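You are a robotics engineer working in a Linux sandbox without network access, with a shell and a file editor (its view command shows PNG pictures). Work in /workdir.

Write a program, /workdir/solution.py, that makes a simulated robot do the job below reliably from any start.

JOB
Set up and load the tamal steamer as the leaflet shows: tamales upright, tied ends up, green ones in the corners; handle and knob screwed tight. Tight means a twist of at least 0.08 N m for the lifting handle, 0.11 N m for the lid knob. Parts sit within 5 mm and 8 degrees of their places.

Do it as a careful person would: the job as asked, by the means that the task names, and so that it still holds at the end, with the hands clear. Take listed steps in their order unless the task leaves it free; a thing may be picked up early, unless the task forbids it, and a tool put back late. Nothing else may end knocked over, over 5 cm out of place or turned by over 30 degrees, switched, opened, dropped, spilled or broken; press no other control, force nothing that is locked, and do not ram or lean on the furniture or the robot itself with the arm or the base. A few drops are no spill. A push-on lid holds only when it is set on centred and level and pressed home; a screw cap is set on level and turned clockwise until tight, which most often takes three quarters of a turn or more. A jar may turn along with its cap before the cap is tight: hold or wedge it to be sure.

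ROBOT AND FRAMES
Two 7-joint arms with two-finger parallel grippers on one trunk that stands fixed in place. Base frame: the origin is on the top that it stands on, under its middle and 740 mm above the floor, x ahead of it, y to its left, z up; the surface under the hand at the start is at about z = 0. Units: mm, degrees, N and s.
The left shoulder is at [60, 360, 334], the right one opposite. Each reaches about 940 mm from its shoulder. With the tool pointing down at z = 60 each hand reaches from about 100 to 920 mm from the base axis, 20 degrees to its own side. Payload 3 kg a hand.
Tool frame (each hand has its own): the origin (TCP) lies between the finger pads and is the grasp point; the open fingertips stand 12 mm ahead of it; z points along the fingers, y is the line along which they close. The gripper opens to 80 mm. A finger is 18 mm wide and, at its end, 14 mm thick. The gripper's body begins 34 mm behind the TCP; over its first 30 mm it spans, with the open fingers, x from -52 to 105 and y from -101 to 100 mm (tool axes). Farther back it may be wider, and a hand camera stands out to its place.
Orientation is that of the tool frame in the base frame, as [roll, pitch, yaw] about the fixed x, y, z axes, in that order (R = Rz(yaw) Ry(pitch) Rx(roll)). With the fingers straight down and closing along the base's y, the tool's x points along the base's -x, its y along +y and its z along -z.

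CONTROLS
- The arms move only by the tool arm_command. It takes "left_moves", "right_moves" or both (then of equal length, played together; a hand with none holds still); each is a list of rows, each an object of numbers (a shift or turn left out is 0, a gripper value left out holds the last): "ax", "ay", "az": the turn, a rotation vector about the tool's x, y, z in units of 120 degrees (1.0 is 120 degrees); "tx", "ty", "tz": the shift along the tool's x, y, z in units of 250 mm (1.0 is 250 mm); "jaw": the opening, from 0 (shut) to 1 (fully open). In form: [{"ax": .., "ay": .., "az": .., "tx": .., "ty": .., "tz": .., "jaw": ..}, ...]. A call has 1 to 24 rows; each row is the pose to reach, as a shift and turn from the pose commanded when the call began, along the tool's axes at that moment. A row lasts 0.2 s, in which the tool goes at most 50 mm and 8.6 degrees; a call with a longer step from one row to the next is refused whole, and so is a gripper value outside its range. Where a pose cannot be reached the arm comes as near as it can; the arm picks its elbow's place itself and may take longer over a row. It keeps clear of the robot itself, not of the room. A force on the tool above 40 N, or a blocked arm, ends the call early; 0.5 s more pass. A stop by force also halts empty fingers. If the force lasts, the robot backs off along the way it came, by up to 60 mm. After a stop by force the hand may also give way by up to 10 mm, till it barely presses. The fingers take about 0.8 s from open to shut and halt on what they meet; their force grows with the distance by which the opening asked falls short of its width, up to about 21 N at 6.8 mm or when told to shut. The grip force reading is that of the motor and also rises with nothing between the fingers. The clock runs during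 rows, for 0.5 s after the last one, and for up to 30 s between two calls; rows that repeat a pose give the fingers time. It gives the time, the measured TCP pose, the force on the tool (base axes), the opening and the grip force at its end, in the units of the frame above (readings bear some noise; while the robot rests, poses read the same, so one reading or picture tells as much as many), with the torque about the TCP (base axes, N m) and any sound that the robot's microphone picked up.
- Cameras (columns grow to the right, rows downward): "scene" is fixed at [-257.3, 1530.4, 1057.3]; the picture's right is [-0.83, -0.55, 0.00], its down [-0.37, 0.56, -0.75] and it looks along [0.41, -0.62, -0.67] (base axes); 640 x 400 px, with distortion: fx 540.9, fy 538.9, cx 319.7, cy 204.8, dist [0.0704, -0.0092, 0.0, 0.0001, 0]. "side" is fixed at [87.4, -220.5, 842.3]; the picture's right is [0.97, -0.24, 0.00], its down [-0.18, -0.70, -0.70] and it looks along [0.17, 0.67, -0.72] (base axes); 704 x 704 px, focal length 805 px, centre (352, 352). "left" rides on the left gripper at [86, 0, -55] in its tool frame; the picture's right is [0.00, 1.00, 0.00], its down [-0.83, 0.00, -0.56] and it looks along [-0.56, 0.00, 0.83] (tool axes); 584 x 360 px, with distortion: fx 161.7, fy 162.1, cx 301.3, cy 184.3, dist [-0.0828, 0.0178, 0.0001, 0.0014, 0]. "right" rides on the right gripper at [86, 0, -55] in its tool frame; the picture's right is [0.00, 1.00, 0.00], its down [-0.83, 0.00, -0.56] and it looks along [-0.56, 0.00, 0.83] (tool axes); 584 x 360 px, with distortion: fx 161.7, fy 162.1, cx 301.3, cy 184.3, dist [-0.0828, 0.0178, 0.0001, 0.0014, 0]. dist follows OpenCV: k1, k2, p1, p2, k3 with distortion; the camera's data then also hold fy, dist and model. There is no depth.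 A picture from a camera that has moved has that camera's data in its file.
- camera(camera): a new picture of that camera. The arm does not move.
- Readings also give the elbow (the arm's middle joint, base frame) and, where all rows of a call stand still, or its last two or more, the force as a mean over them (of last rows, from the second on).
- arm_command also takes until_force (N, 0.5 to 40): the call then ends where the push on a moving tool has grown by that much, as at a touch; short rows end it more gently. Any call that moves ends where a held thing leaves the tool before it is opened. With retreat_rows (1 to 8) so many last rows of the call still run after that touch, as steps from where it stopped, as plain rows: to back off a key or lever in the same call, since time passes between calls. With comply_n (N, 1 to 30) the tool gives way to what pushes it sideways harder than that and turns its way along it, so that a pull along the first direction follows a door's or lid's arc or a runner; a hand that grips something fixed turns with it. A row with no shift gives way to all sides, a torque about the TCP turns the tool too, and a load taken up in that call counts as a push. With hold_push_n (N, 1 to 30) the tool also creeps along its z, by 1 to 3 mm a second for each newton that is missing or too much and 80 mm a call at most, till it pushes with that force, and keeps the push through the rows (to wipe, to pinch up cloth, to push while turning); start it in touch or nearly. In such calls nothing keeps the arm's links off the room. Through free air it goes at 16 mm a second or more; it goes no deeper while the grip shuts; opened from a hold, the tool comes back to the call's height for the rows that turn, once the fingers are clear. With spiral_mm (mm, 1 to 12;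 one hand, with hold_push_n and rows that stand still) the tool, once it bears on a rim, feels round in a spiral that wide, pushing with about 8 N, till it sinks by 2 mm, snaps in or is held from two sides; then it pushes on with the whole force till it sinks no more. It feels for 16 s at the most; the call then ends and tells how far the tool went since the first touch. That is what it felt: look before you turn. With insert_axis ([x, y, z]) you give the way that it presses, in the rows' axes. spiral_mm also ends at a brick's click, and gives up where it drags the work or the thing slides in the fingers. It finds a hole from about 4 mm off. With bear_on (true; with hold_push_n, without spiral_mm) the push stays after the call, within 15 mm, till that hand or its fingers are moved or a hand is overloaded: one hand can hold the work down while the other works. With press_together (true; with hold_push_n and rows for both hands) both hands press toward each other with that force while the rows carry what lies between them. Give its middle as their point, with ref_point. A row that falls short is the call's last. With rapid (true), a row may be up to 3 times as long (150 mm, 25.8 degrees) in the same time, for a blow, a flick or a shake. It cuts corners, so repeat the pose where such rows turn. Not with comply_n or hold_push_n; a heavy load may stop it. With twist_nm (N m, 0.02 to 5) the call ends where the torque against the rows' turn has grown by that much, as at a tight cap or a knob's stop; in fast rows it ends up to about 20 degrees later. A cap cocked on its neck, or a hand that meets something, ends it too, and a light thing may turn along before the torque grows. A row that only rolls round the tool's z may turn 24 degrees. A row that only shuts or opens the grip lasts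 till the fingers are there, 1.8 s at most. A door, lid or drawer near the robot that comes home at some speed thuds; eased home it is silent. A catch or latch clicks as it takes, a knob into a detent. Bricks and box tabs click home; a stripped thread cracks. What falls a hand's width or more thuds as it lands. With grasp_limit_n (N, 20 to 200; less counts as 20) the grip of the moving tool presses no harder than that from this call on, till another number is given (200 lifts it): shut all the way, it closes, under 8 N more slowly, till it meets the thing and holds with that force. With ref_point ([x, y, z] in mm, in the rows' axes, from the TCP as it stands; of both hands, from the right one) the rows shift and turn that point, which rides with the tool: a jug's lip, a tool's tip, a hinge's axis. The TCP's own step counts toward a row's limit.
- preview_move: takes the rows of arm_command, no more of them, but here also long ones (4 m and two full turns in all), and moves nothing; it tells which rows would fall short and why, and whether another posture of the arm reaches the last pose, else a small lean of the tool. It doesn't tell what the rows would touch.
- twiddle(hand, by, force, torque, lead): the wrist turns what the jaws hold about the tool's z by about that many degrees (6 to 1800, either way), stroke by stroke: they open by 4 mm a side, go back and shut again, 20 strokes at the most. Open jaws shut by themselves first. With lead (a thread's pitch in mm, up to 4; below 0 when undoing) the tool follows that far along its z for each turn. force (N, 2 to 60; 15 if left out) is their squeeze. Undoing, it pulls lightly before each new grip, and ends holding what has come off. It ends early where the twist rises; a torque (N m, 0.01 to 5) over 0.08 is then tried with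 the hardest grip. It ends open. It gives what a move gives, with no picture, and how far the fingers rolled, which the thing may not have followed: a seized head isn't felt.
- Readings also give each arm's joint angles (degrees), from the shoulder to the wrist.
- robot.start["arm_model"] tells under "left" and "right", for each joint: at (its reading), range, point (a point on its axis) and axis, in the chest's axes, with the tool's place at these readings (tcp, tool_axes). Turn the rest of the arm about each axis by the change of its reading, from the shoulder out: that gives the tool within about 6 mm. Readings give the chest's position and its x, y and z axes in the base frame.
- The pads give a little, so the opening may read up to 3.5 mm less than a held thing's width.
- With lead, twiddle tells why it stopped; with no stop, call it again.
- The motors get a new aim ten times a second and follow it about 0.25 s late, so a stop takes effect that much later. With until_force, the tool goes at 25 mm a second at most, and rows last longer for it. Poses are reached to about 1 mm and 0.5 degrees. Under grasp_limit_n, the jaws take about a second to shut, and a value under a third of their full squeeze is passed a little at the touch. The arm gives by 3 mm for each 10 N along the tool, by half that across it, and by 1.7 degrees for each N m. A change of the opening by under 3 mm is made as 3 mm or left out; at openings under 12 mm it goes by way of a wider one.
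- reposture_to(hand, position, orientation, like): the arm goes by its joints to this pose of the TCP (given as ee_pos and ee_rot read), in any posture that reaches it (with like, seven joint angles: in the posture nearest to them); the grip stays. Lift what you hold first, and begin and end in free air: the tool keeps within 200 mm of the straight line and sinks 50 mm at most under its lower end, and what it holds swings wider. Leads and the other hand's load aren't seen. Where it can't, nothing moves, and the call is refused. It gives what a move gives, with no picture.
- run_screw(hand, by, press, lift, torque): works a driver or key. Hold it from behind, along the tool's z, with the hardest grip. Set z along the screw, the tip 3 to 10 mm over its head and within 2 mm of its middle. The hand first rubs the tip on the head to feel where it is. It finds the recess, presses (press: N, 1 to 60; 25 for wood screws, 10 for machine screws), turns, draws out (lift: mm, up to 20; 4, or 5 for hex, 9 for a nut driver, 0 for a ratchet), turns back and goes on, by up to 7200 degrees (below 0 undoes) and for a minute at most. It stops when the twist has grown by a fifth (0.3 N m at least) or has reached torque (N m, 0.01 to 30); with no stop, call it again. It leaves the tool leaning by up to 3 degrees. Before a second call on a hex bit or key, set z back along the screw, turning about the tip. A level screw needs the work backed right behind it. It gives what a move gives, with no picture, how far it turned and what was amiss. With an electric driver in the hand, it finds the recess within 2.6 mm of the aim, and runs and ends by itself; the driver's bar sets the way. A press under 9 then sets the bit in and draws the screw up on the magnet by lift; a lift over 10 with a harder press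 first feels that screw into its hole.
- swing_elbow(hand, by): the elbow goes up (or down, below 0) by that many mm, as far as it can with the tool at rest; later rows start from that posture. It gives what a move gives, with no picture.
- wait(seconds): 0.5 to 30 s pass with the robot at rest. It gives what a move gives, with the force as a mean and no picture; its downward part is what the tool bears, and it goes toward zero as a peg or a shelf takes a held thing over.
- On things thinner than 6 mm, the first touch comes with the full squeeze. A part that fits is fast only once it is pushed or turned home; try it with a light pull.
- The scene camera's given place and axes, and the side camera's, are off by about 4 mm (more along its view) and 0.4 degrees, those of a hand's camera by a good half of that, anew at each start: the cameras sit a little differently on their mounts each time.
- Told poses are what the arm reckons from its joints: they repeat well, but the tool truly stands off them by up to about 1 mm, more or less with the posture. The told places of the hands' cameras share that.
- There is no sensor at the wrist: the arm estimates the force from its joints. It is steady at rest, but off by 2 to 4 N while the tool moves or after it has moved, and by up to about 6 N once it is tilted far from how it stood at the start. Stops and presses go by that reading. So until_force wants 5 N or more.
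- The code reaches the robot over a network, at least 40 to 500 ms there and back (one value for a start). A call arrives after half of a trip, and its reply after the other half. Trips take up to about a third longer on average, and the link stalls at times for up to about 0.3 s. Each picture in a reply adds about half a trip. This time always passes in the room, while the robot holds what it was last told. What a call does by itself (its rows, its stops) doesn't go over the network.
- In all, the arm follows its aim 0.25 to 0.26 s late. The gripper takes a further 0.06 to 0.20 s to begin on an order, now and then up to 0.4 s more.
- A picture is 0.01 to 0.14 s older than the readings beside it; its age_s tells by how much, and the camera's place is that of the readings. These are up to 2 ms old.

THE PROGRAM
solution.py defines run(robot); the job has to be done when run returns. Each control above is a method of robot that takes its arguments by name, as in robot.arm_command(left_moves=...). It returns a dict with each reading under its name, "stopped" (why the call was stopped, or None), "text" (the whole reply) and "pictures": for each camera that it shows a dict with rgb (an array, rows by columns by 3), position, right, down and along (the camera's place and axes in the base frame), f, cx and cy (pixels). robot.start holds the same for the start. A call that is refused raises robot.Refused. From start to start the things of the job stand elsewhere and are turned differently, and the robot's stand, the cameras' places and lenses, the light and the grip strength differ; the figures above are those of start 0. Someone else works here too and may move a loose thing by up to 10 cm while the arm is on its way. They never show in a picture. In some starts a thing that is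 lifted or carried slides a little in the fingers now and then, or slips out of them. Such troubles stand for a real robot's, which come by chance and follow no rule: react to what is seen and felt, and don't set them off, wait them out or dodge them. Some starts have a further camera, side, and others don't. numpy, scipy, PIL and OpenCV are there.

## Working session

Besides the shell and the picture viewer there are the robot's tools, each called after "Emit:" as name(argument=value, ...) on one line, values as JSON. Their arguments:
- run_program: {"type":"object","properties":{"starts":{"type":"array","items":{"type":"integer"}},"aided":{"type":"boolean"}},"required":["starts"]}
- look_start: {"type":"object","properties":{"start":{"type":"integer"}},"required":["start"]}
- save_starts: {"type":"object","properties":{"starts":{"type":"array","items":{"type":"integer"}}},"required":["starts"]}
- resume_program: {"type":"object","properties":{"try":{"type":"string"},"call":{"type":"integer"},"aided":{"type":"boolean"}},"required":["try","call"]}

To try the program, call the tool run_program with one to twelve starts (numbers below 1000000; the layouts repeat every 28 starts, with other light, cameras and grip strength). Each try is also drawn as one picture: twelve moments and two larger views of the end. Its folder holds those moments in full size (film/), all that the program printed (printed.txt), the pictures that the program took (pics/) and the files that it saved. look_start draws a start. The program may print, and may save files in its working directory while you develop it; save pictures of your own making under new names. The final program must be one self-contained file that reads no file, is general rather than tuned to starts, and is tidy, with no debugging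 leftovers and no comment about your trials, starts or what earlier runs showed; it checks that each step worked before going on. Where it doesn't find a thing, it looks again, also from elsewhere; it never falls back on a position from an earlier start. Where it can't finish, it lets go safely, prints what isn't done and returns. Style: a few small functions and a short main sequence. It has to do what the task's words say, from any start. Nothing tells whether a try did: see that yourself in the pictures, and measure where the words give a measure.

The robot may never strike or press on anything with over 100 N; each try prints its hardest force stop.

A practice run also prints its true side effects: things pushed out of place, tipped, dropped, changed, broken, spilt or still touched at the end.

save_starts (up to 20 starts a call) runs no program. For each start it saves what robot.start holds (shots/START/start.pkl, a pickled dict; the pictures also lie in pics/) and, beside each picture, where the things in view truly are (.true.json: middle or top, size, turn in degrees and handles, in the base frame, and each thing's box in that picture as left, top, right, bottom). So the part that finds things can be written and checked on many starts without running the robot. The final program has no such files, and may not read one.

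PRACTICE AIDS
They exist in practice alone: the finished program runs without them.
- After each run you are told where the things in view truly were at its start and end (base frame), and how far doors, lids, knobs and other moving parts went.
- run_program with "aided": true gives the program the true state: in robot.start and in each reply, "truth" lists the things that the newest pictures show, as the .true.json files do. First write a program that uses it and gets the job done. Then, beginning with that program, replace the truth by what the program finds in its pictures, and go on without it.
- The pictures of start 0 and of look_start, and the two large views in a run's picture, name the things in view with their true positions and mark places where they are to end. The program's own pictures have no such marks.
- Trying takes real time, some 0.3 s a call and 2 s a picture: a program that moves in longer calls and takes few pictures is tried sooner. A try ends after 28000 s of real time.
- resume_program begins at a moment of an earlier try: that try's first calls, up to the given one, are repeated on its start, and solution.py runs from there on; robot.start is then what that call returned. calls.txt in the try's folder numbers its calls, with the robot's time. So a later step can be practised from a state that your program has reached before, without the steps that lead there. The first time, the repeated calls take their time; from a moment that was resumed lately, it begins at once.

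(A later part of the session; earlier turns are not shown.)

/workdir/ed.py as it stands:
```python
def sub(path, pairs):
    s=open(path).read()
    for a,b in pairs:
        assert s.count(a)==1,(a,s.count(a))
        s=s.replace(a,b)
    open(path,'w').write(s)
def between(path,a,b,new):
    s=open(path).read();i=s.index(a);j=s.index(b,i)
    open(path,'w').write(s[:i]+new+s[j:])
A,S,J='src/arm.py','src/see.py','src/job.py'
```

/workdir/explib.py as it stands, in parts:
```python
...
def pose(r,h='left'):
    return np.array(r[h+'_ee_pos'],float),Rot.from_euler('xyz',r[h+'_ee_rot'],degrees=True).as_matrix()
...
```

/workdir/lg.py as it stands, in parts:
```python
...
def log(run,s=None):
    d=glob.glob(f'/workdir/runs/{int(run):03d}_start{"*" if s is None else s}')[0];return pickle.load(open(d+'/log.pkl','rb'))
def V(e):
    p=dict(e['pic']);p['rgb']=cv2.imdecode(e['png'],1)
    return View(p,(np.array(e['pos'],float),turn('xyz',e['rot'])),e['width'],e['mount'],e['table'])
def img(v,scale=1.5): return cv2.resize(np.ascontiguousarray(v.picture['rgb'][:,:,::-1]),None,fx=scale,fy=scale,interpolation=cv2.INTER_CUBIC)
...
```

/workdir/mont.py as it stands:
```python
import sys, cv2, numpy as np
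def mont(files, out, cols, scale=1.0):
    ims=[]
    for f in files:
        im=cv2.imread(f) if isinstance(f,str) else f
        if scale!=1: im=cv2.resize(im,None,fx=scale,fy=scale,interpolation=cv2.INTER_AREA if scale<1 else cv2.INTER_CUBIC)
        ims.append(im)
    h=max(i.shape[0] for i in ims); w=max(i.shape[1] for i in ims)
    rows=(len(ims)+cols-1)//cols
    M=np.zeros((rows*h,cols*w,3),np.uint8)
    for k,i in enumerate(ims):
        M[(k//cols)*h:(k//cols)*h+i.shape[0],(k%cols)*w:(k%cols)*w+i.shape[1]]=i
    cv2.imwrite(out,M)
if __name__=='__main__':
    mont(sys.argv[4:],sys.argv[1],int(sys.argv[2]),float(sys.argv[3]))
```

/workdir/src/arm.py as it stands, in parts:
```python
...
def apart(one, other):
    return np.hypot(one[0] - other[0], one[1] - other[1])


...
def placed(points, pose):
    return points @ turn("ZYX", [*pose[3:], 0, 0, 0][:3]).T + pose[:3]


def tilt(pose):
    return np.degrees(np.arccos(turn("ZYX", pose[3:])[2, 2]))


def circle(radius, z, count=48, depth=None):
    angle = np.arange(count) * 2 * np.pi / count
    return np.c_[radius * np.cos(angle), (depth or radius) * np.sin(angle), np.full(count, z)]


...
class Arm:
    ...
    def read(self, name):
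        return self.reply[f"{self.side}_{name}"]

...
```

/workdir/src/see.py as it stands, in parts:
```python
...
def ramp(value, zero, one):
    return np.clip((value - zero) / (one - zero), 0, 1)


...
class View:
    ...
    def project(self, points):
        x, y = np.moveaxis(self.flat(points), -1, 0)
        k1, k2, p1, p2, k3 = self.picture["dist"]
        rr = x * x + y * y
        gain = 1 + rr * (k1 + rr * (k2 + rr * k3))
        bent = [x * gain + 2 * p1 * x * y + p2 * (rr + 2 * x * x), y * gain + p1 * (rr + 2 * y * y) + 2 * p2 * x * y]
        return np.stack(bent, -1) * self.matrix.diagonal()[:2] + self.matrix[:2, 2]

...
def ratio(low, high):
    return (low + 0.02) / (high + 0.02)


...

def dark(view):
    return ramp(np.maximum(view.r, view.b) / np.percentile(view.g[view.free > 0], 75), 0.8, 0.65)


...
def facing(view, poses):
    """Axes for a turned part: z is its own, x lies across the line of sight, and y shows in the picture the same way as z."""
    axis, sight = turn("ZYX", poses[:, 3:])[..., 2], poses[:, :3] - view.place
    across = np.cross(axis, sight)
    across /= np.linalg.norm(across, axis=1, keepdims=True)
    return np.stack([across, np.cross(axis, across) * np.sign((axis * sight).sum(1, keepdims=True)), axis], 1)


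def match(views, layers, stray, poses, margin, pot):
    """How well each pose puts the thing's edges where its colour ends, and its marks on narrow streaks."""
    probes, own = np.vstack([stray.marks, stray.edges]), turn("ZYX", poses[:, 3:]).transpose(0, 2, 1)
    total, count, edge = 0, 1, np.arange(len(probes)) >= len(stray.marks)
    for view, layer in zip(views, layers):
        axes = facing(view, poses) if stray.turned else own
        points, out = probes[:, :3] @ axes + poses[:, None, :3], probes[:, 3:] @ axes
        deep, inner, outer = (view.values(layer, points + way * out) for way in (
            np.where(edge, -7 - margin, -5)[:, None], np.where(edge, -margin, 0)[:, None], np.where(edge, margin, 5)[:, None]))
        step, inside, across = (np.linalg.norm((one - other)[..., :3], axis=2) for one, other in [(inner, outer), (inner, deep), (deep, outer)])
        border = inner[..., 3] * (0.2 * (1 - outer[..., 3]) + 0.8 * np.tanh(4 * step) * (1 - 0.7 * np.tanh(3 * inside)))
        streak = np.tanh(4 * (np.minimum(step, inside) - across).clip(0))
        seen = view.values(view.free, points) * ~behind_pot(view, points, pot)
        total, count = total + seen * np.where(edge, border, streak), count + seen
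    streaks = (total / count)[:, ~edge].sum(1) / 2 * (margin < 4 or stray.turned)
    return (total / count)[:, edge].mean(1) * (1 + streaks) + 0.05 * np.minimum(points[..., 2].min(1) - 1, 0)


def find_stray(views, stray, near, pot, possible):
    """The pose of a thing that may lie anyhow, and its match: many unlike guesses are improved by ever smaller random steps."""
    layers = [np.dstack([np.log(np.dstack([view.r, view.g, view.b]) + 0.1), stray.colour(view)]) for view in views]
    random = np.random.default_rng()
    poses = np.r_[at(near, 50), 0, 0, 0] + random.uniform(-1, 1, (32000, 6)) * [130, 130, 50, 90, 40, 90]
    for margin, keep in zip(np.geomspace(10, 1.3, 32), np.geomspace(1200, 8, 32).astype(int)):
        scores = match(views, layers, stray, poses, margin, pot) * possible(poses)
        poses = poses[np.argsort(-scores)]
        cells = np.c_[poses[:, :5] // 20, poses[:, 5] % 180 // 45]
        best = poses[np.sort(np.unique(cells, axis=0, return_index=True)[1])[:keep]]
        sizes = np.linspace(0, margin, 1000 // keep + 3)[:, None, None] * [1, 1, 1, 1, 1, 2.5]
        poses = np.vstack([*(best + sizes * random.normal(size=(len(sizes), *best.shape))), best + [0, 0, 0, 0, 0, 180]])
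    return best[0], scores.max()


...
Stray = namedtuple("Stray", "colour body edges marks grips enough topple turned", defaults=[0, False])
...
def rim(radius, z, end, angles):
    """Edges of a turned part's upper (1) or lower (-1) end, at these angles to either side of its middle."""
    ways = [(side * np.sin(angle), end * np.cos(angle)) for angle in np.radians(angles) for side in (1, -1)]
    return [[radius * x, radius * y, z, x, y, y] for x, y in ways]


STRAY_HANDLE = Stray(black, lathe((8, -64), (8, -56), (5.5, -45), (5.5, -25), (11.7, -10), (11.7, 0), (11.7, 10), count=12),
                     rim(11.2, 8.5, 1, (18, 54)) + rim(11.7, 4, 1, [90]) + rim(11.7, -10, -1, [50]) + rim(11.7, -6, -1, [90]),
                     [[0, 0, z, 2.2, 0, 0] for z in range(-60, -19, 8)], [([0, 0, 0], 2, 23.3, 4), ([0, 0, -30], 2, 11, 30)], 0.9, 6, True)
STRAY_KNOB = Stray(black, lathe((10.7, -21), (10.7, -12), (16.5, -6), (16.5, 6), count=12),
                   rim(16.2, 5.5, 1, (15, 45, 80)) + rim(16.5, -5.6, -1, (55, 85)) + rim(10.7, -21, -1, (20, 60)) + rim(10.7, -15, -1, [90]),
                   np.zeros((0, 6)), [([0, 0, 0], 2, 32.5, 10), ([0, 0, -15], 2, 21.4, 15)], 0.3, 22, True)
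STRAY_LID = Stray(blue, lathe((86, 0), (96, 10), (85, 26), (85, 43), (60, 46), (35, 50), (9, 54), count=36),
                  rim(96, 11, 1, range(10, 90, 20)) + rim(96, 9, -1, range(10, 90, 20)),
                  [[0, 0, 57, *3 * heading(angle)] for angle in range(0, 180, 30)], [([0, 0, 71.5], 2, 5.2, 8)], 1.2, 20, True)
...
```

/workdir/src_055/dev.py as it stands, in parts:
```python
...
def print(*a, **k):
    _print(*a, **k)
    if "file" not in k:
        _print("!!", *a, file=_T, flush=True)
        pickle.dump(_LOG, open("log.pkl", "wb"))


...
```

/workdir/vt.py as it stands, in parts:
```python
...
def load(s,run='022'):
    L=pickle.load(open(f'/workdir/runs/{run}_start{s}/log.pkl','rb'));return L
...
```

View /workdir/v/a.png

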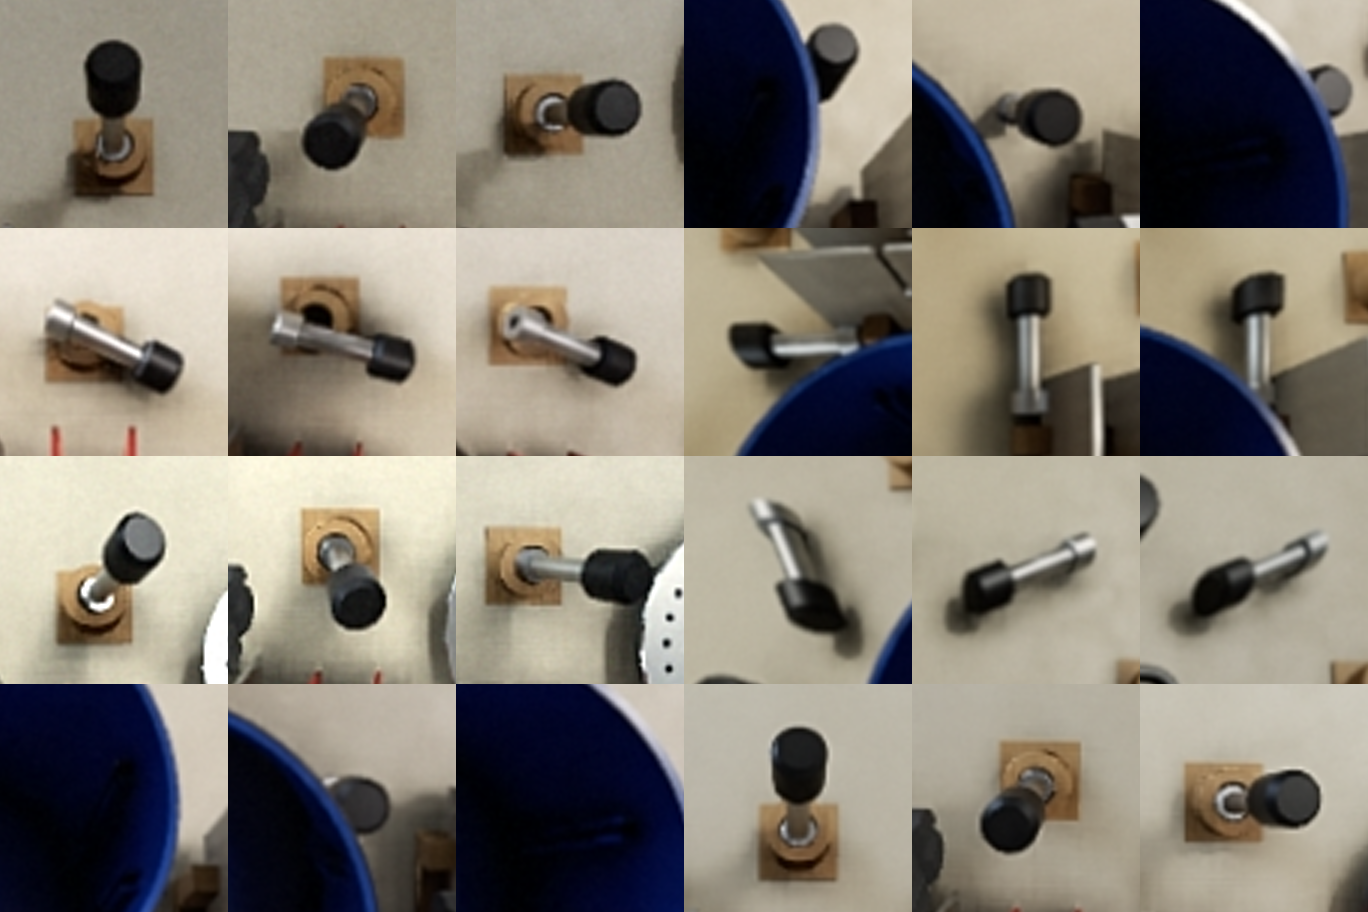

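```bash
cd /workdir; cat > g2.py <<'E'
from lg import *
import pickle,time,sys
from multiprocessing import Pool
cv2.setNumThreads(1)
D=pickle.load(open(sys.argv[2] if len(sys.argv)>2 else 'rounds.pkl','rb'))
kind=sys.argv[1];stray={'handle':STRAY_HANDLE,'lid':STRAY_LID,'knob':STRAY_KNOB}[kind]
def one(o):
    views=[V(e) for e in o['es']];site=SimpleNamespace(**o['site']);t=o['truth'].get(kind)
    res=[]
    nears=[site.near]
    if t and o['name']==kind and apart(t['centre'],site.near)>90: nears=[np.array(t['centre'])+[30,-20,0]]
    for near in nears:
        t0=time.time();pose,score=find_stray(views,stray,near,site.pot,partial(vacant,site))
        layers=[np.dstack([np.log(np.dstack([v.r,v.g,v.b])+0.1),stray.colour(v)]) for v in views]
        base=match(views,layers,stray._replace(marks=np.zeros((0,6))),pose[None],1.3,site.pot)[0]
        mid=placed(np.array([0,0,{'handle':-26.7,'lid':34,'knob':0}[kind]]),pose)
        err=np.linalg.norm(mid-t['centre']) if t else -1
        res.append(f"{o['id']:14s} n{len(views)} score {score:.2f} base {base:.2f} err {err:5.1f} tilt {tilt(pose):4.0f}/{t and t['tilt']} at {pose[:3].round()} {time.time()-t0:.0f}s")
    o['pose']=pose
    return '\n'.join(res),pose
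with Pool(2) as p: R=p.map(one,D)
print('\n'.join(r for r,_ in R))
pickle.dump([q for _,q in R],open('poses.pkl','wb'))
E
python3 - <<'E'
from ed import *
sub(S,[('''def dark(view):''','''def soot(view):
    return ramp(view.g / np.percentile(view.g[view.free > 0], 75), 0.65, 0.45) * ramp(abs(np.log(ratio(view.r, view.b) / 0.92)), 0.45, 0.25)


def dark(view):'''),('STRAY_HANDLE = Stray(black','STRAY_HANDLE = Stray(soot'),('STRAY_KNOB = Stray(black','STRAY_KNOB = Stray(soot')])
E
python3 g2.py handle
```

```text
57/0/handle    n8 score 0.76 base 0.30 err   8.0 tilt   18/0 at [196. 781.  62.] 7s
57/0/lid       n7 score 0.34 base 0.24 err 399.5 tilt   54/0 at [ 393. 1120.   41.] 6s
57/4/handle    n8 score 1.04 base 0.32 err   2.3 tilt    5/0 at [244. 649.  63.] 7s
57/4/lid       n7 score 0.39 base 0.17 err 525.2 tilt  144/0 at [ 508. 1102.  136.] 6s
57/4/knob      n7 score 0.31 base 0.18 err 560.5 tilt   90/0 at [ 555. 1111.  129.] 6s
57/6/handle    n8 score 0.83 base 0.47 err  97.2 tilt  142/103 at [176. 691.  24.] 7s
57/6/lid       n8 score 0.54 base 0.23 err 336.7 tilt  127/103 at [458. 616.  95.] 7s
57/6/knob      n8 score 0.78 base 0.34 err  88.8 tilt  173/100 at [194. 725.  11.] 7s
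57/8/handle    n8 score 0.64 base 0.38 err 129.7 tilt  100/86 at [131. 607.  20.] 7s
57/8/lid       n8 score 0.46 base 0.19 err 166.2 tilt  129/86 at [408. 679.  66.] 7s
57/8/knob      n6 score 0.76 base 0.30 err  78.3 tilt   80/86 at [269. 729.  46.] 5s
57/9/handle    n8 score 1.01 base 0.39 err   4.8 tilt   18/20 at [203. 798.  65.] 7s
57/9/lid       n8 score 0.63 base 0.29 err 130.7 tilt  134/20 at [300. 726.  50.] 7s
57/9/knob      n8 score 0.59 base 0.19 err 213.6 tilt   99/20 at [342. 678.  91.] 7s
57/12/handle   n8 score 0.68 base 0.27 err 156.3 tilt   77/86 at [304. 720.  55.] 6s
57/12/knob     n6 score 0.80 base 0.30 err   5.5 tilt   79/86 at [144. 679.  13.] 5s
57/14/handle   n8 score 0.68 base 0.29 err 115.9 tilt  108/0 at [328. 699.  46.] 6s
57/14/lid      n8 score 0.50 base 0.20 err 179.7 tilt  131/0 at [410. 583.  73.] 6s
57/19/handle   n8 score 1.19 base 0.42 err   3.4 tilt    3/0 at [196. 830.  63.] 6s
57/19/lid      n5 score 0.52 base 0.19 err 199.8 tilt  108/0 at [340. 935.  14.] 4s
57/19/knob     n5 score 0.49 base 0.17 err 197.7 tilt  109/0 at [337. 933.  11.] 4s
```

```bash
cd /workdir; python3 - <<'E'
from ed import *
sub(S,[('''        border = inner[..., 3] * (0.2 * (1 - outer[..., 3]) + 0.8 * np.tanh(4 * step) * (1 - 0.7 * np.tanh(3 * inside)))
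''','''        plain = 0.2 * (1 - outer[..., 3]) + 0.8 * np.tanh(4 * step) * (1 - 0.7 * np.tanh(3 * inside))
        border = inner[..., 3] * (deep[..., 3] * (1 - outer[..., 3]) if stray.turned else plain)
''')])
s=open('g2.py').read().replace("if t and o['name']==kind and apart(t['centre'],site.near)>90","if t and o['name']==kind and apart(t['centre'],site.near)>60");open('g2.py','w').write(s)
E
python3 g2.py handle;python3 g2.py lid
```

```text
57/0/handle    n8 score 1.01 base 0.39 err   8.2 tilt   18/0 at [196. 780.  65.] 6s
57/0/lid       n7 score 0.31 base 0.18 err 411.7 tilt   40/0 at [ 432. 1087.  138.] 5s
57/4/handle    n8 score 1.46 base 0.45 err   1.9 tilt    5/0 at [244. 649.  63.] 6s
57/4/lid       n7 score 0.23 base 0.14 err 438.3 tilt  123/0 at [ 471. 1023.  118.] 6s
57/4/knob      n7 score 0.23 base 0.13 err 442.5 tilt  118/0 at [ 501. 1027.  114.] 6s
57/6/handle    n8 score 1.10 base 0.40 err   9.8 tilt   93/103 at [217. 821.  13.] 6s
57/6/lid       n8 score 0.58 base 0.26 err 336.6 tilt  142/103 at [456. 614.  92.] 6s
57/6/knob      n8 score 1.12 base 0.45 err   6.8 tilt   95/100 at [219. 831.  13.] 6s
57/8/handle    n8 score 1.00 base 0.41 err  23.2 tilt  131/86 at [213. 688.  14.] 6s
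57/8/lid       n8 score 0.53 base 0.20 err  24.3 tilt   86/86 at [282. 667.  11.] 6s
57/8/knob      n6 score 0.85 base 0.37 err  74.3 tilt   61/86 at [269. 729.  47.] 5s
57/9/handle    n8 score 1.34 base 0.52 err   3.8 tilt   17/20 at [202. 798.  66.] 6s
57/9/lid       n8 score 0.66 base 0.23 err 210.9 tilt   89/20 at [337. 679.  99.] 6s
57/9/knob      n8 score 0.63 base 0.21 err 208.1 tilt   95/20 at [334. 678.  95.] 6s
57/12/handle   n8 score 1.20 base 0.35 err   5.1 tilt   76/86 at [145. 680.  16.] 6s
57/12/knob     n6 score 1.15 base 0.42 err   4.6 tilt   87/86 at [142. 681.  11.] 5s
57/14/handle   n8 score 0.85 base 0.37 err   7.1 tilt   11/0 at [258. 632.  62.] 6s
57/14/lid      n8 score 0.72 base 0.32 err   5.0 tilt    8/0 at [258. 633.  63.] 6s
57/19/handle   n8 score 1.78 base 0.62 err   2.5 tilt    3/0 at [197. 830.  66.] 6s
57/19/lid      n5 score 0.59 base 0.22 err 201.5 tilt  110/0 at [340. 938.  12.] 4s
57/19/knob     n5 score 0.54 base 0.20 err 206.6 tilt  114/0 at [342. 945.   9.] 4s
57/0/handle    n8 score 0.42 base 0.23 err 387.2 tilt  105/0 at [333. 627.  98.] 8s
57/0/lid       n7 score 1.15 base 0.38 err  13.6 tilt    3/0 at [484. 947.  14.] 7s
57/4/handle    n8 score 0.70 base 0.50 err 452.3 tilt    2/0 at [296. 533.  85.] 8s
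57/4/lid       n7 score 1.26 base 0.41 err  11.2 tilt    5/0 at [477. 962.  11.] 7s
57/4/knob      n7 score 1.25 base 0.40 err  11.3 tilt    4/0 at [477. 962.  11.] 7s
57/6/handle    n8 score 0.39 base 0.22 err 365.1 tilt   17/0 at [345. 621.  85.] 8s
57/6/lid       n8 score 0.74 base 0.49 err 159.3 tilt    9/43 at [355. 585.  73.] 8s
57/6/knob      n8 score 0.51 base 0.28 err 156.6 tilt    1/43 at [357. 593.  89.] 8s
57/8/handle    n8 score 0.70 base 0.46 err 445.4 tilt   12/0 at [370. 535.  69.] 8s
57/8/lid       n8 score 1.19 base 0.41 err   8.7 tilt   10/0 at [499. 920.   8.] 8s
57/8/knob      n6 score 0.22 base 0.10 err 432.8 tilt   62/0 at [306. 560. 112.] 6s
57/9/handle    n8 score 0.46 base 0.25 err 373.2 tilt   17/0 at [362. 622.  90.] 8s
57/9/lid       n8 score 1.47 base 0.45 err  14.6 tilt   20/22 at [420. 762.  47.] 8s
57/9/knob      n8 score 0.84 base 0.46 err 200.0 tilt   10/22 at [370. 574.  73.] 8s
57/12/handle   n8 score 0.70 base 0.50 err 403.3 tilt    2/0 at [361. 572.  85.] 8s
57/12/knob     n6 score 0.22 base 0.11 err 429.8 tilt   64/0 at [273. 616. 142.] 6s
57/14/handle   n8 score 0.70 base 0.37 err 440.7 tilt   14/0 at [306. 540.  68.] 8s
57/14/lid      n8 score 0.67 base 0.25 err  10.6 tilt    7/16 at [366. 688.  87.] 8s
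57/19/handle   n8 score 0.35 base 0.18 err 402.5 tilt   86/0 at [268. 690. 135.] 8s
57/19/lid      n5 score 1.48 base 0.42 err  10.4 tilt    4/0 at [ 460. 1028.   10.] 5s
57/19/knob     n5 score 1.50 base 0.43 err   9.9 tilt    4/0 at [ 460. 1027.   10.] 5s
```

```bash
cd /workdir; cat > g3.py <<'E'
from lg import *
import pickle
D={o['id']:o for o in pickle.load(open('rounds.pkl','rb'))}
def show(v,stray,pose,half,sc,m=1.3):
    P=np.array(stray.edges);ax=facing(v,pose[None])[0];pts=P[:,:3]@ax+pose[:3];out=P[:,3:]@ax
    ims=[]
    for base in (img(v,sc),cv2.resize(np.uint8(255*stray.colour(v)),None,fx=sc,fy=sc)[...,None].repeat(3,2)):
        im=np.ascontiguousarray(base)
        for w,c in ((-m,(0,255,0)),(m,(0,0,255)),(-m-7,(255,200,0))):
            for q in v.project(pts+w*out): cv2.circle(im,tuple(np.int32((q+.5)*sc)),1,c,-1)
        p=v.project(pose[None,:3])[0];im=cv2.copyMakeBorder(im,half*sc,half*sc,half*sc,half*sc,0);x,y=np.int32(p*sc)
        ims.append(im[y:y+2*half*sc,x:x+2*half*sc])
    return ims
ims=[]
o=D['57/0/handle']
for k in (0,3,5): ims+=show(V(o['es'][k]),STRAY_HANDLE,np.array([196,780,65.7,0,0,0.]),19,6)
o=D['57/0/lid']
for k in (0,3,5): ims+=[cv2.resize(i,(228,228)) for i in show(V(o['es'][k]),STRAY_LID,np.array([483,946,0,0,0,0.]),76,2)]
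mont(ims,'v/a.png',6)
E
python3 g3.py
```

```text
(no output)
```

View /workdir/v/a.png

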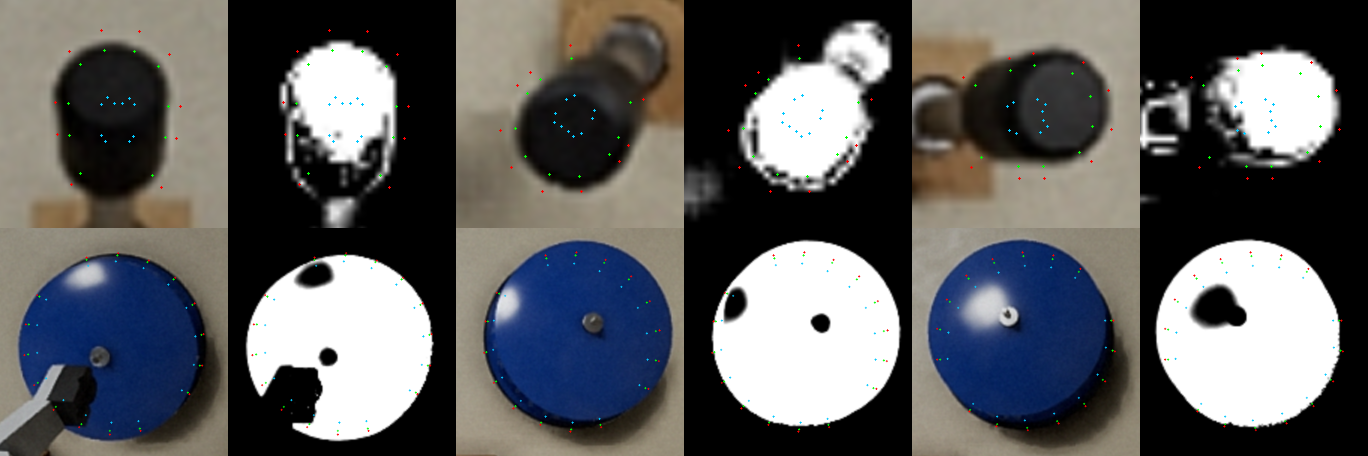

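```bash
cd /workdir; python3 - <<'E'
from ed import *
sub(S,[('ramp(abs(np.log(ratio(view.r, view.b) / 0.92)), 0.45, 0.25)','ramp(abs(view.r - view.b) / (view.g + 0.25), 0.32, 0.2)'),
('rim(96, 11, 1, range(10, 90, 20)) + rim(96, 9, -1, range(10, 90, 20))','rim(85.3, 43, 1, (10, 30, 50, 70)) + rim(96, 9, -1, (10, 30, 50, 70))')])
E
python3 g2.py handle;python3 g2.py lid
```

```text
57/0/handle    n8 score 1.16 base 0.51 err   1.8 tilt    2/0 at [197. 780.  64.] 6s
57/0/lid       n7 score 0.32 base 0.20 err 330.8 tilt  136/0 at [536. 859.  26.] 5s
57/4/handle    n8 score 1.69 base 0.53 err   1.8 tilt    5/0 at [244. 649.  63.] 6s
57/4/lid       n7 score 1.04 base 0.31 err 283.7 tilt   79/0 at [338. 890.  13.] 5s
57/4/knob      n7 score 1.09 base 0.32 err 281.3 tilt   80/0 at [335. 888.  11.] 5s
57/6/handle    n8 score 1.39 base 0.48 err  10.5 tilt   92/103 at [216. 821.  12.] 6s
57/6/lid       n8 score 0.74 base 0.32 err 328.9 tilt  106/103 at [457. 618.  94.] 6s
57/6/knob      n8 score 1.32 base 0.52 err   6.8 tilt   96/100 at [219. 831.  12.] 6s
57/8/handle    n8 score 1.15 base 0.48 err   7.8 tilt   91/86 at [213. 688.  11.] 6s
57/8/lid       n8 score 1.22 base 0.57 err   3.3 tilt   90/86 at [213. 688.  12.] 5s
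57/8/knob      n6 score 0.93 base 0.42 err  34.0 tilt  161/86 at [212. 690.  13.] 5s
57/9/handle    n8 score 1.50 base 0.59 err   3.8 tilt   18/20 at [203. 798.  64.] 6s
57/9/lid       n8 score 0.71 base 0.26 err 320.8 tilt   72/20 at [508. 701.  50.] 7s
57/9/knob      n8 score 0.73 base 0.27 err 321.4 tilt   67/20 at [507. 699.  51.] 6s
57/12/handle   n8 score 1.56 base 0.45 err   5.0 tilt   76/86 at [145. 680.  15.] 6s
57/12/knob     n6 score 1.27 base 0.49 err   5.2 tilt   79/86 at [143. 680.  12.] 5s
57/14/handle   n8 score 0.61 base 0.33 err 140.8 tilt   93/0 at [125. 574.  22.] 6s
57/14/lid      n8 score 0.59 base 0.21 err  94.0 tilt   70/0 at [236. 572.  25.] 6s
57/19/handle   n8 score 2.34 base 0.79 err   2.5 tilt    3/0 at [197. 830.  67.] 6s
57/19/lid      n5 score 0.70 base 0.26 err 202.0 tilt  104/0 at [340. 937.  13.] 4s
57/19/knob     n5 score 0.77 base 0.28 err 201.5 tilt  112/0 at [338. 938.   8.] 4s
57/0/handle    n8 score 0.47 base 0.27 err 381.5 tilt  103/0 at [327. 636. 106.] 8s
57/0/lid       n7 score 1.92 base 0.57 err   2.9 tilt    2/0 at [484. 947.  -0.] 8s
57/4/handle    n8 score 0.56 base 0.47 err 450.2 tilt    3/0 at [296. 533.  63.] 9s
57/4/lid       n7 score 2.24 base 0.71 err   3.1 tilt    2/0 at [478. 960.  -0.] 7s
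57/4/knob      n7 score 2.31 base 0.72 err   3.3 tilt    3/0 at [478. 960.  -0.] 8s
57/6/handle    n8 score 0.43 base 0.26 err 383.3 tilt    9/0 at [347. 602.  65.] 9s
57/6/lid       n8 score 0.84 base 0.34 err   2.2 tilt   45/43 at [420. 706.  59.] 9s
57/6/knob      n8 score 0.55 base 0.33 err 165.2 tilt    8/43 at [355. 586.  67.] 8s
57/8/handle    n8 score 0.70 base 0.52 err 447.7 tilt    3/0 at [369. 534.  63.] 8s
57/8/lid       n8 score 1.39 base 0.47 err   4.0 tilt    2/0 at [497. 911.   3.] 8s
57/8/knob      n6 score 0.16 base 0.13 err 401.0 tilt   82/0 at [281. 576. 112.] 7s
57/9/handle    n8 score 0.47 base 0.22 err 382.1 tilt   11/0 at [358. 620.  79.] 8s
57/9/lid       n8 score 1.69 base 0.58 err   3.0 tilt   22/22 at [416. 762.  34.] 8s
57/9/knob      n8 score 0.62 base 0.40 err 194.7 tilt    6/22 at [369. 576.  60.] 8s
57/12/handle   n8 score 0.60 base 0.46 err 398.3 tilt    1/0 at [363. 571.  62.] 8s
57/12/knob     n6 score 0.24 base 0.10 err 343.2 tilt   61/0 at [277. 638.  98.] 6s
57/14/handle   n8 score 0.56 base 0.44 err 443.4 tilt    5/0 at [306. 538.  64.] 8s
57/14/lid      n8 score 1.29 base 0.53 err   1.6 tilt   17/16 at [366. 685.  79.] 8s
57/19/handle   n8 score 0.45 base 0.25 err 412.9 tilt   96/0 at [290. 678. 108.] 8s
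57/19/lid      n5 score 2.42 base 0.69 err   1.8 tilt    2/0 at [ 460. 1026.   -1.] 5s
57/19/knob     n5 score 2.40 base 0.70 err   2.1 tilt    3/0 at [ 460. 1026.   -1.] 5s
```

```bash
cd /workdir; python3 - <<'E'
from ed import *
sub(S,[('''    streaks = (total / count)[:, ~edge].sum(1) / 2 * (margin < 4 or stray.turned)
    return (total / count)[:, edge].mean(1) * (1 + streaks) + 0.05 * np.minimum(points[..., 2].min(1) - 1, 0)
''','''    streaks = (total / count)[:, ~edge].sum(1) / 2 * (margin < 4 or stray.turned)
    sunk = np.minimum(poses[:, 2] + (own[..., 2] @ stray.body[::3].T).min(1), 0)
    return (total / count)[:, edge].mean(1) * (1 + streaks) + 0.05 * sunk
'''),
('np.geomspace(10, 1.3, 32)','np.geomspace(10, 2.3 if stray.turned else 1.3, 32)'),
('range(-60, -19, 8)','(-58, -44, -30, -19)')])
s=open('g2.py').read().replace("pose[None],1.3,","pose[None],2.3,");open('g2.py','w').write(s)
E
python3 g2.py handle;python3 g2.py lid | grep -v knob
```

```text
57/0/handle    n8 score 1.42 base 0.71 err   4.3 tilt   10/0 at [196. 780.  67.] 6s
57/0/lid       n7 score 0.40 base 0.30 err 333.3 tilt  114/0 at [544. 862.  22.] 5s
57/4/handle    n8 score 1.46 base 0.61 err   1.8 tilt    0/0 at [243. 649.  64.] 6s
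57/4/lid       n7 score 1.07 base 0.42 err 294.7 tilt   87/0 at [339. 902.  11.] 5s
57/4/knob      n7 score 1.13 base 0.44 err 284.1 tilt   91/0 at [334. 890.   9.] 5s
57/6/handle    n8 score 1.38 base 0.64 err   9.8 tilt   94/103 at [216. 820.  12.] 6s
57/6/lid       n8 score 0.83 base 0.45 err 336.3 tilt  138/103 at [456. 617. 100.] 6s
57/6/knob      n8 score 1.39 base 0.66 err   7.5 tilt   97/100 at [218. 832.  12.] 6s
57/8/handle    n8 score 1.19 base 0.60 err  23.5 tilt  130/86 at [212. 688.  14.] 6s
57/8/lid       n8 score 0.79 base 0.60 err   8.6 tilt   88/86 at [210. 689.  12.] 6s
57/8/knob      n6 score 1.00 base 0.53 err  34.4 tilt  157/86 at [211. 690.  13.] 5s
57/9/handle    n8 score 1.64 base 0.73 err   5.0 tilt   26/20 at [204. 798.  66.] 6s
57/9/lid       n8 score 0.79 base 0.40 err 278.6 tilt   88/20 at [293. 558.  11.] 6s
57/9/knob      n8 score 0.73 base 0.35 err 283.6 tilt   97/20 at [294. 552.  11.] 6s
57/12/handle   n8 score 1.31 base 0.50 err  13.8 tilt   87/86 at [153. 673.  12.] 6s
57/12/knob     n6 score 1.33 base 0.60 err   4.8 tilt   91/86 at [143. 680.  11.] 4s
57/14/handle   n8 score 0.84 base 0.47 err 131.5 tilt  100/0 at [131. 578.  28.] 6s
57/14/lid      n8 score 0.71 base 0.36 err 106.1 tilt   98/0 at [227. 563.  10.] 6s
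57/19/handle   n8 score 2.05 base 0.87 err   2.4 tilt    3/0 at [196. 830.  68.] 6s
57/19/lid      n5 score 0.82 base 0.37 err 201.8 tilt  105/0 at [340. 938.  11.] 3s
57/19/knob     n5 score 0.90 base 0.40 err 202.4 tilt  106/0 at [341. 938.  12.] 4s
57/0/handle    n8 score 0.64 base 0.36 err 384.7 tilt  102/0 at [332. 631.  99.] 9s
57/0/lid       n7 score 2.42 base 0.72 err   1.4 tilt    0/0 at [484. 947.  -0.] 8s
57/4/handle    n8 score 0.75 base 0.59 err 451.2 tilt   10/0 at [299. 532.  72.] 9s
57/4/lid       n7 score 2.53 base 0.79 err   1.4 tilt    0/0 at [478. 960.   0.] 8s
57/6/handle    n8 score 0.55 base 0.32 err 381.9 tilt   12/0 at [349. 600.  63.] 9s
57/6/lid       n8 score 1.03 base 0.37 err   2.6 tilt   46/43 at [421. 706.  62.] 9s
57/8/handle    n8 score 0.92 base 0.65 err 447.8 tilt    3/0 at [370. 533.  64.] 9s
57/8/lid       n8 score 1.69 base 0.57 err   4.4 tilt    1/0 at [498. 914.   2.] 9s
57/9/handle    n8 score 0.51 base 0.34 err 390.8 tilt  110/0 at [339. 639. 105.] 9s
57/9/lid       n8 score 2.18 base 0.67 err   4.3 tilt   22/22 at [416. 761.  37.] 9s
57/12/handle   n8 score 0.82 base 0.63 err 398.1 tilt    0/0 at [363. 571.  62.] 9s
57/14/handle   n8 score 0.84 base 0.48 err 437.2 tilt    5/0 at [312. 539.  64.] 9s
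57/14/lid      n8 score 1.68 base 0.61 err   2.8 tilt   14/16 at [366. 684.  78.] 9s
57/19/handle   n8 score 0.69 base 0.26 err 419.9 tilt   12/0 at [298. 635.  96.] 8s
57/19/lid      n5 score 2.69 base 0.77 err   0.6 tilt    0/0 at [ 461. 1026.    0.] 5s
```

```bash
cd /workdir; cat > g3.py <<'E'
from lg import *
import pickle
D={o['id']:o for o in pickle.load(open('rounds.pkl','rb'))}
def show(v,stray,c,half,sc):
    ims=[]
    for base in (img(v,sc),cv2.resize(np.uint8(255*stray.colour(v)),None,fx=sc,fy=sc)[...,None].repeat(3,2)):
        p=np.clip(v.project(np.array([c],float))[0],0,[584,360]);im=cv2.copyMakeBorder(base,half*sc,half*sc,half*sc,half*sc,0);x,y=np.int32(p*sc)
        ims.append(im[y:y+2*half*sc,x:x+2*half*sc])
    return ims
ims=[]
for i,c in [('57/4/knob',(334,890,9)),('57/19/knob',(341,938,12)),('57/6/lid',(456,617,100)),('57/8/handle',(212,688,12))]:
    for k in (0,2,4): ims+=show(V(D[i]['es'][k]),STRAY_HANDLE,c,36,3)
mont(ims,'v/a.png',6)
E
python3 g3.py
```

```text
(no output)
```

View /workdir/v/a.png

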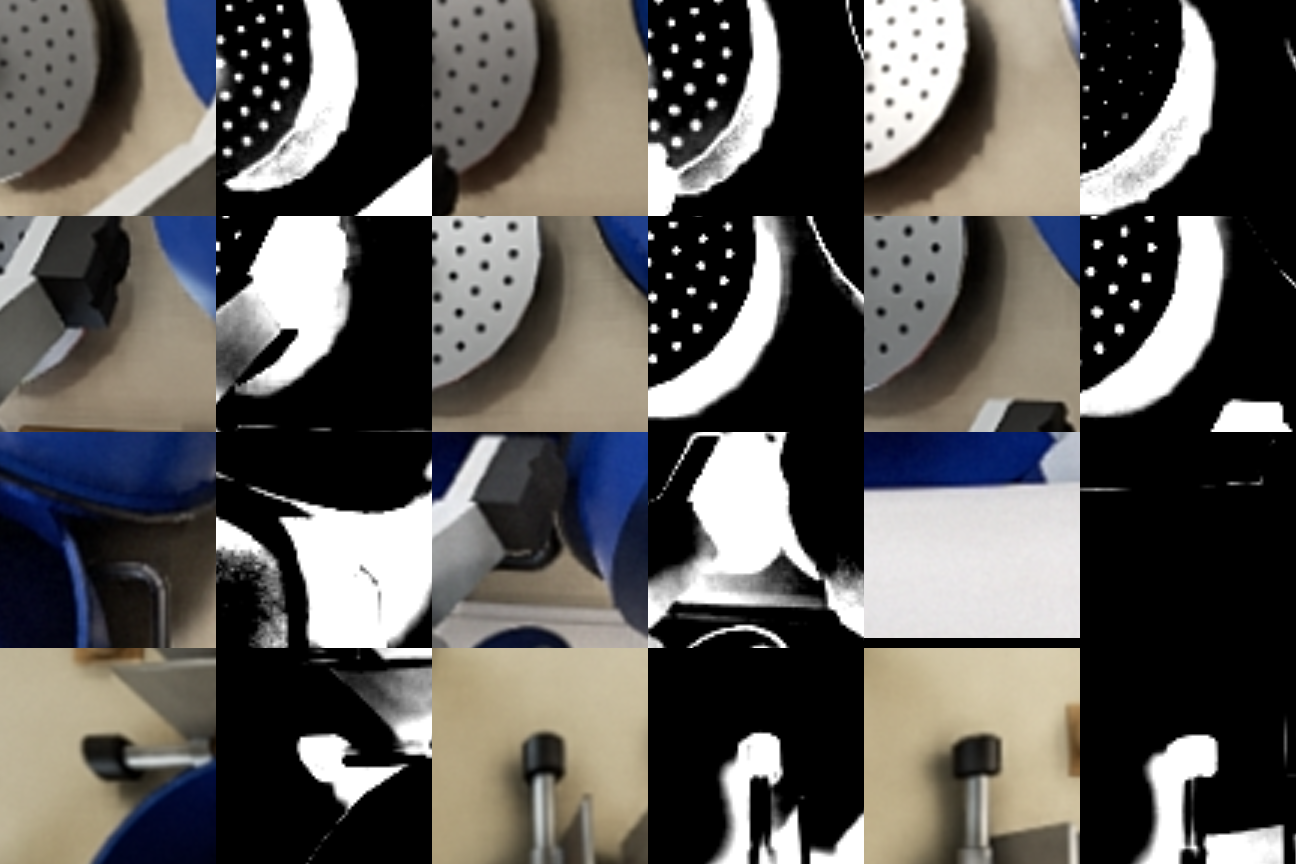

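```bash
cd /workdir; python3 - <<'E'
from ed import *
sub(S,[('deep[..., 3] * (1 - outer[..., 3]) if','deep[..., 3] * (1 - 0.5 * outer[..., 3]) * np.tanh(step / 1.5) if'),
('75), 0.65, 0.45) * ramp(abs(view.r','75), 0.6, 0.22) * ramp(abs(view.r')])
E
python3 g2.py handle;python3 g2.py lid | grep -v knob
```

```text
57/0/handle    n8 score 1.20 base 0.61 err   3.7 tilt    7/0 at [196. 780.  65.] 6s
57/0/lid       n7 score 0.18 base 0.12 err 316.4 tilt   98/0 at [529. 853.  14.] 5s
57/4/handle    n8 score 1.28 base 0.51 err   2.8 tilt    1/0 at [244. 649.  66.] 6s
57/4/lid       n7 score 0.77 base 0.30 err 284.1 tilt   86/0 at [336. 890.  10.] 5s
57/4/knob      n7 score 0.80 base 0.30 err 284.6 tilt   88/0 at [336. 891.  10.] 5s
57/6/handle    n8 score 1.18 base 0.55 err   9.8 tilt   94/103 at [216. 820.  12.] 6s
57/6/lid       n8 score 0.51 base 0.26 err 334.9 tilt  136/103 at [454. 617.  96.] 6s
57/6/knob      n8 score 0.93 base 0.48 err  29.7 tilt  153/100 at [218. 831.  14.] 6s
57/8/handle    n8 score 0.96 base 0.52 err   7.6 tilt   88/86 at [213. 688.  13.] 6s
57/8/lid       n8 score 1.03 base 0.57 err   3.0 tilt   86/86 at [213. 688.  13.] 6s
57/8/knob      n6 score 1.04 base 0.55 err  36.0 tilt  162/86 at [212. 689.  14.] 4s
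57/9/handle    n8 score 1.35 base 0.61 err   4.7 tilt   18/20 at [203. 799.  66.] 6s
57/9/lid       n8 score 0.67 base 0.34 err 142.8 tilt  107/20 at [335. 715.  62.] 6s
57/9/knob      n8 score 0.62 base 0.32 err 140.8 tilt  108/20 at [332. 716.  61.] 6s
57/12/handle   n8 score 1.22 base 0.51 err   4.6 tilt   84/86 at [143. 681.  13.] 6s
57/12/knob     n6 score 1.32 base 0.60 err   5.0 tilt   92/86 at [143. 679.  11.] 5s
57/14/handle   n8 score 0.81 base 0.45 err 133.9 tilt   96/0 at [125. 576.  22.] 6s
57/14/lid      n8 score 0.59 base 0.33 err   4.0 tilt    5/0 at [258. 633.  65.] 6s
57/19/handle   n8 score 1.65 base 0.72 err   2.3 tilt    2/0 at [197. 830.  67.] 6s
57/19/lid      n5 score 0.48 base 0.21 err 200.6 tilt  102/0 at [340. 935.  14.] 4s
57/19/knob     n5 score 0.51 base 0.23 err 202.4 tilt  113/0 at [341. 938.  13.] 4s
57/0/handle    n8 score 0.52 base 0.22 err 390.5 tilt   69/0 at [339. 622.  95.] 9s
57/0/lid       n7 score 1.85 base 0.54 err   1.4 tilt    0/0 at [484. 947.  -0.] 8s
57/4/handle    n8 score 0.61 base 0.38 err 443.8 tilt    9/0 at [304. 533.  63.] 9s
57/4/lid       n7 score 1.92 base 0.59 err   1.2 tilt    0/0 at [478. 960.   0.] 8s
57/6/handle    n8 score 0.66 base 0.26 err 391.9 tilt   13/0 at [359. 596.  77.] 9s
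57/6/lid       n8 score 0.66 base 0.25 err   2.9 tilt   45/43 at [421. 707.  60.] 9s
57/8/handle    n8 score 0.69 base 0.50 err 448.5 tilt    5/0 at [369. 534.  62.] 9s
57/8/lid       n8 score 1.02 base 0.34 err   3.9 tilt    2/0 at [497. 912.   3.] 9s
57/9/handle    n8 score 0.41 base 0.19 err 394.4 tilt   84/0 at [344. 634.  99.] 9s
57/9/lid       n8 score 1.44 base 0.44 err   4.4 tilt   23/22 at [416. 761.  37.] 9s
57/12/handle   n8 score 0.67 base 0.51 err 398.0 tilt    0/0 at [363. 571.  62.] 9s
57/14/handle   n8 score 0.69 base 0.43 err 436.8 tilt    4/0 at [310. 539.  62.] 9s
57/14/lid      n8 score 1.24 base 0.45 err   2.5 tilt   14/16 at [366. 684.  78.] 9s
57/19/handle   n8 score 0.56 base 0.24 err 432.9 tilt    8/0 at [300. 615.  77.] 8s
57/19/lid      n5 score 1.97 base 0.56 err   0.8 tilt    1/0 at [ 460. 1025.    1.] 6s
```

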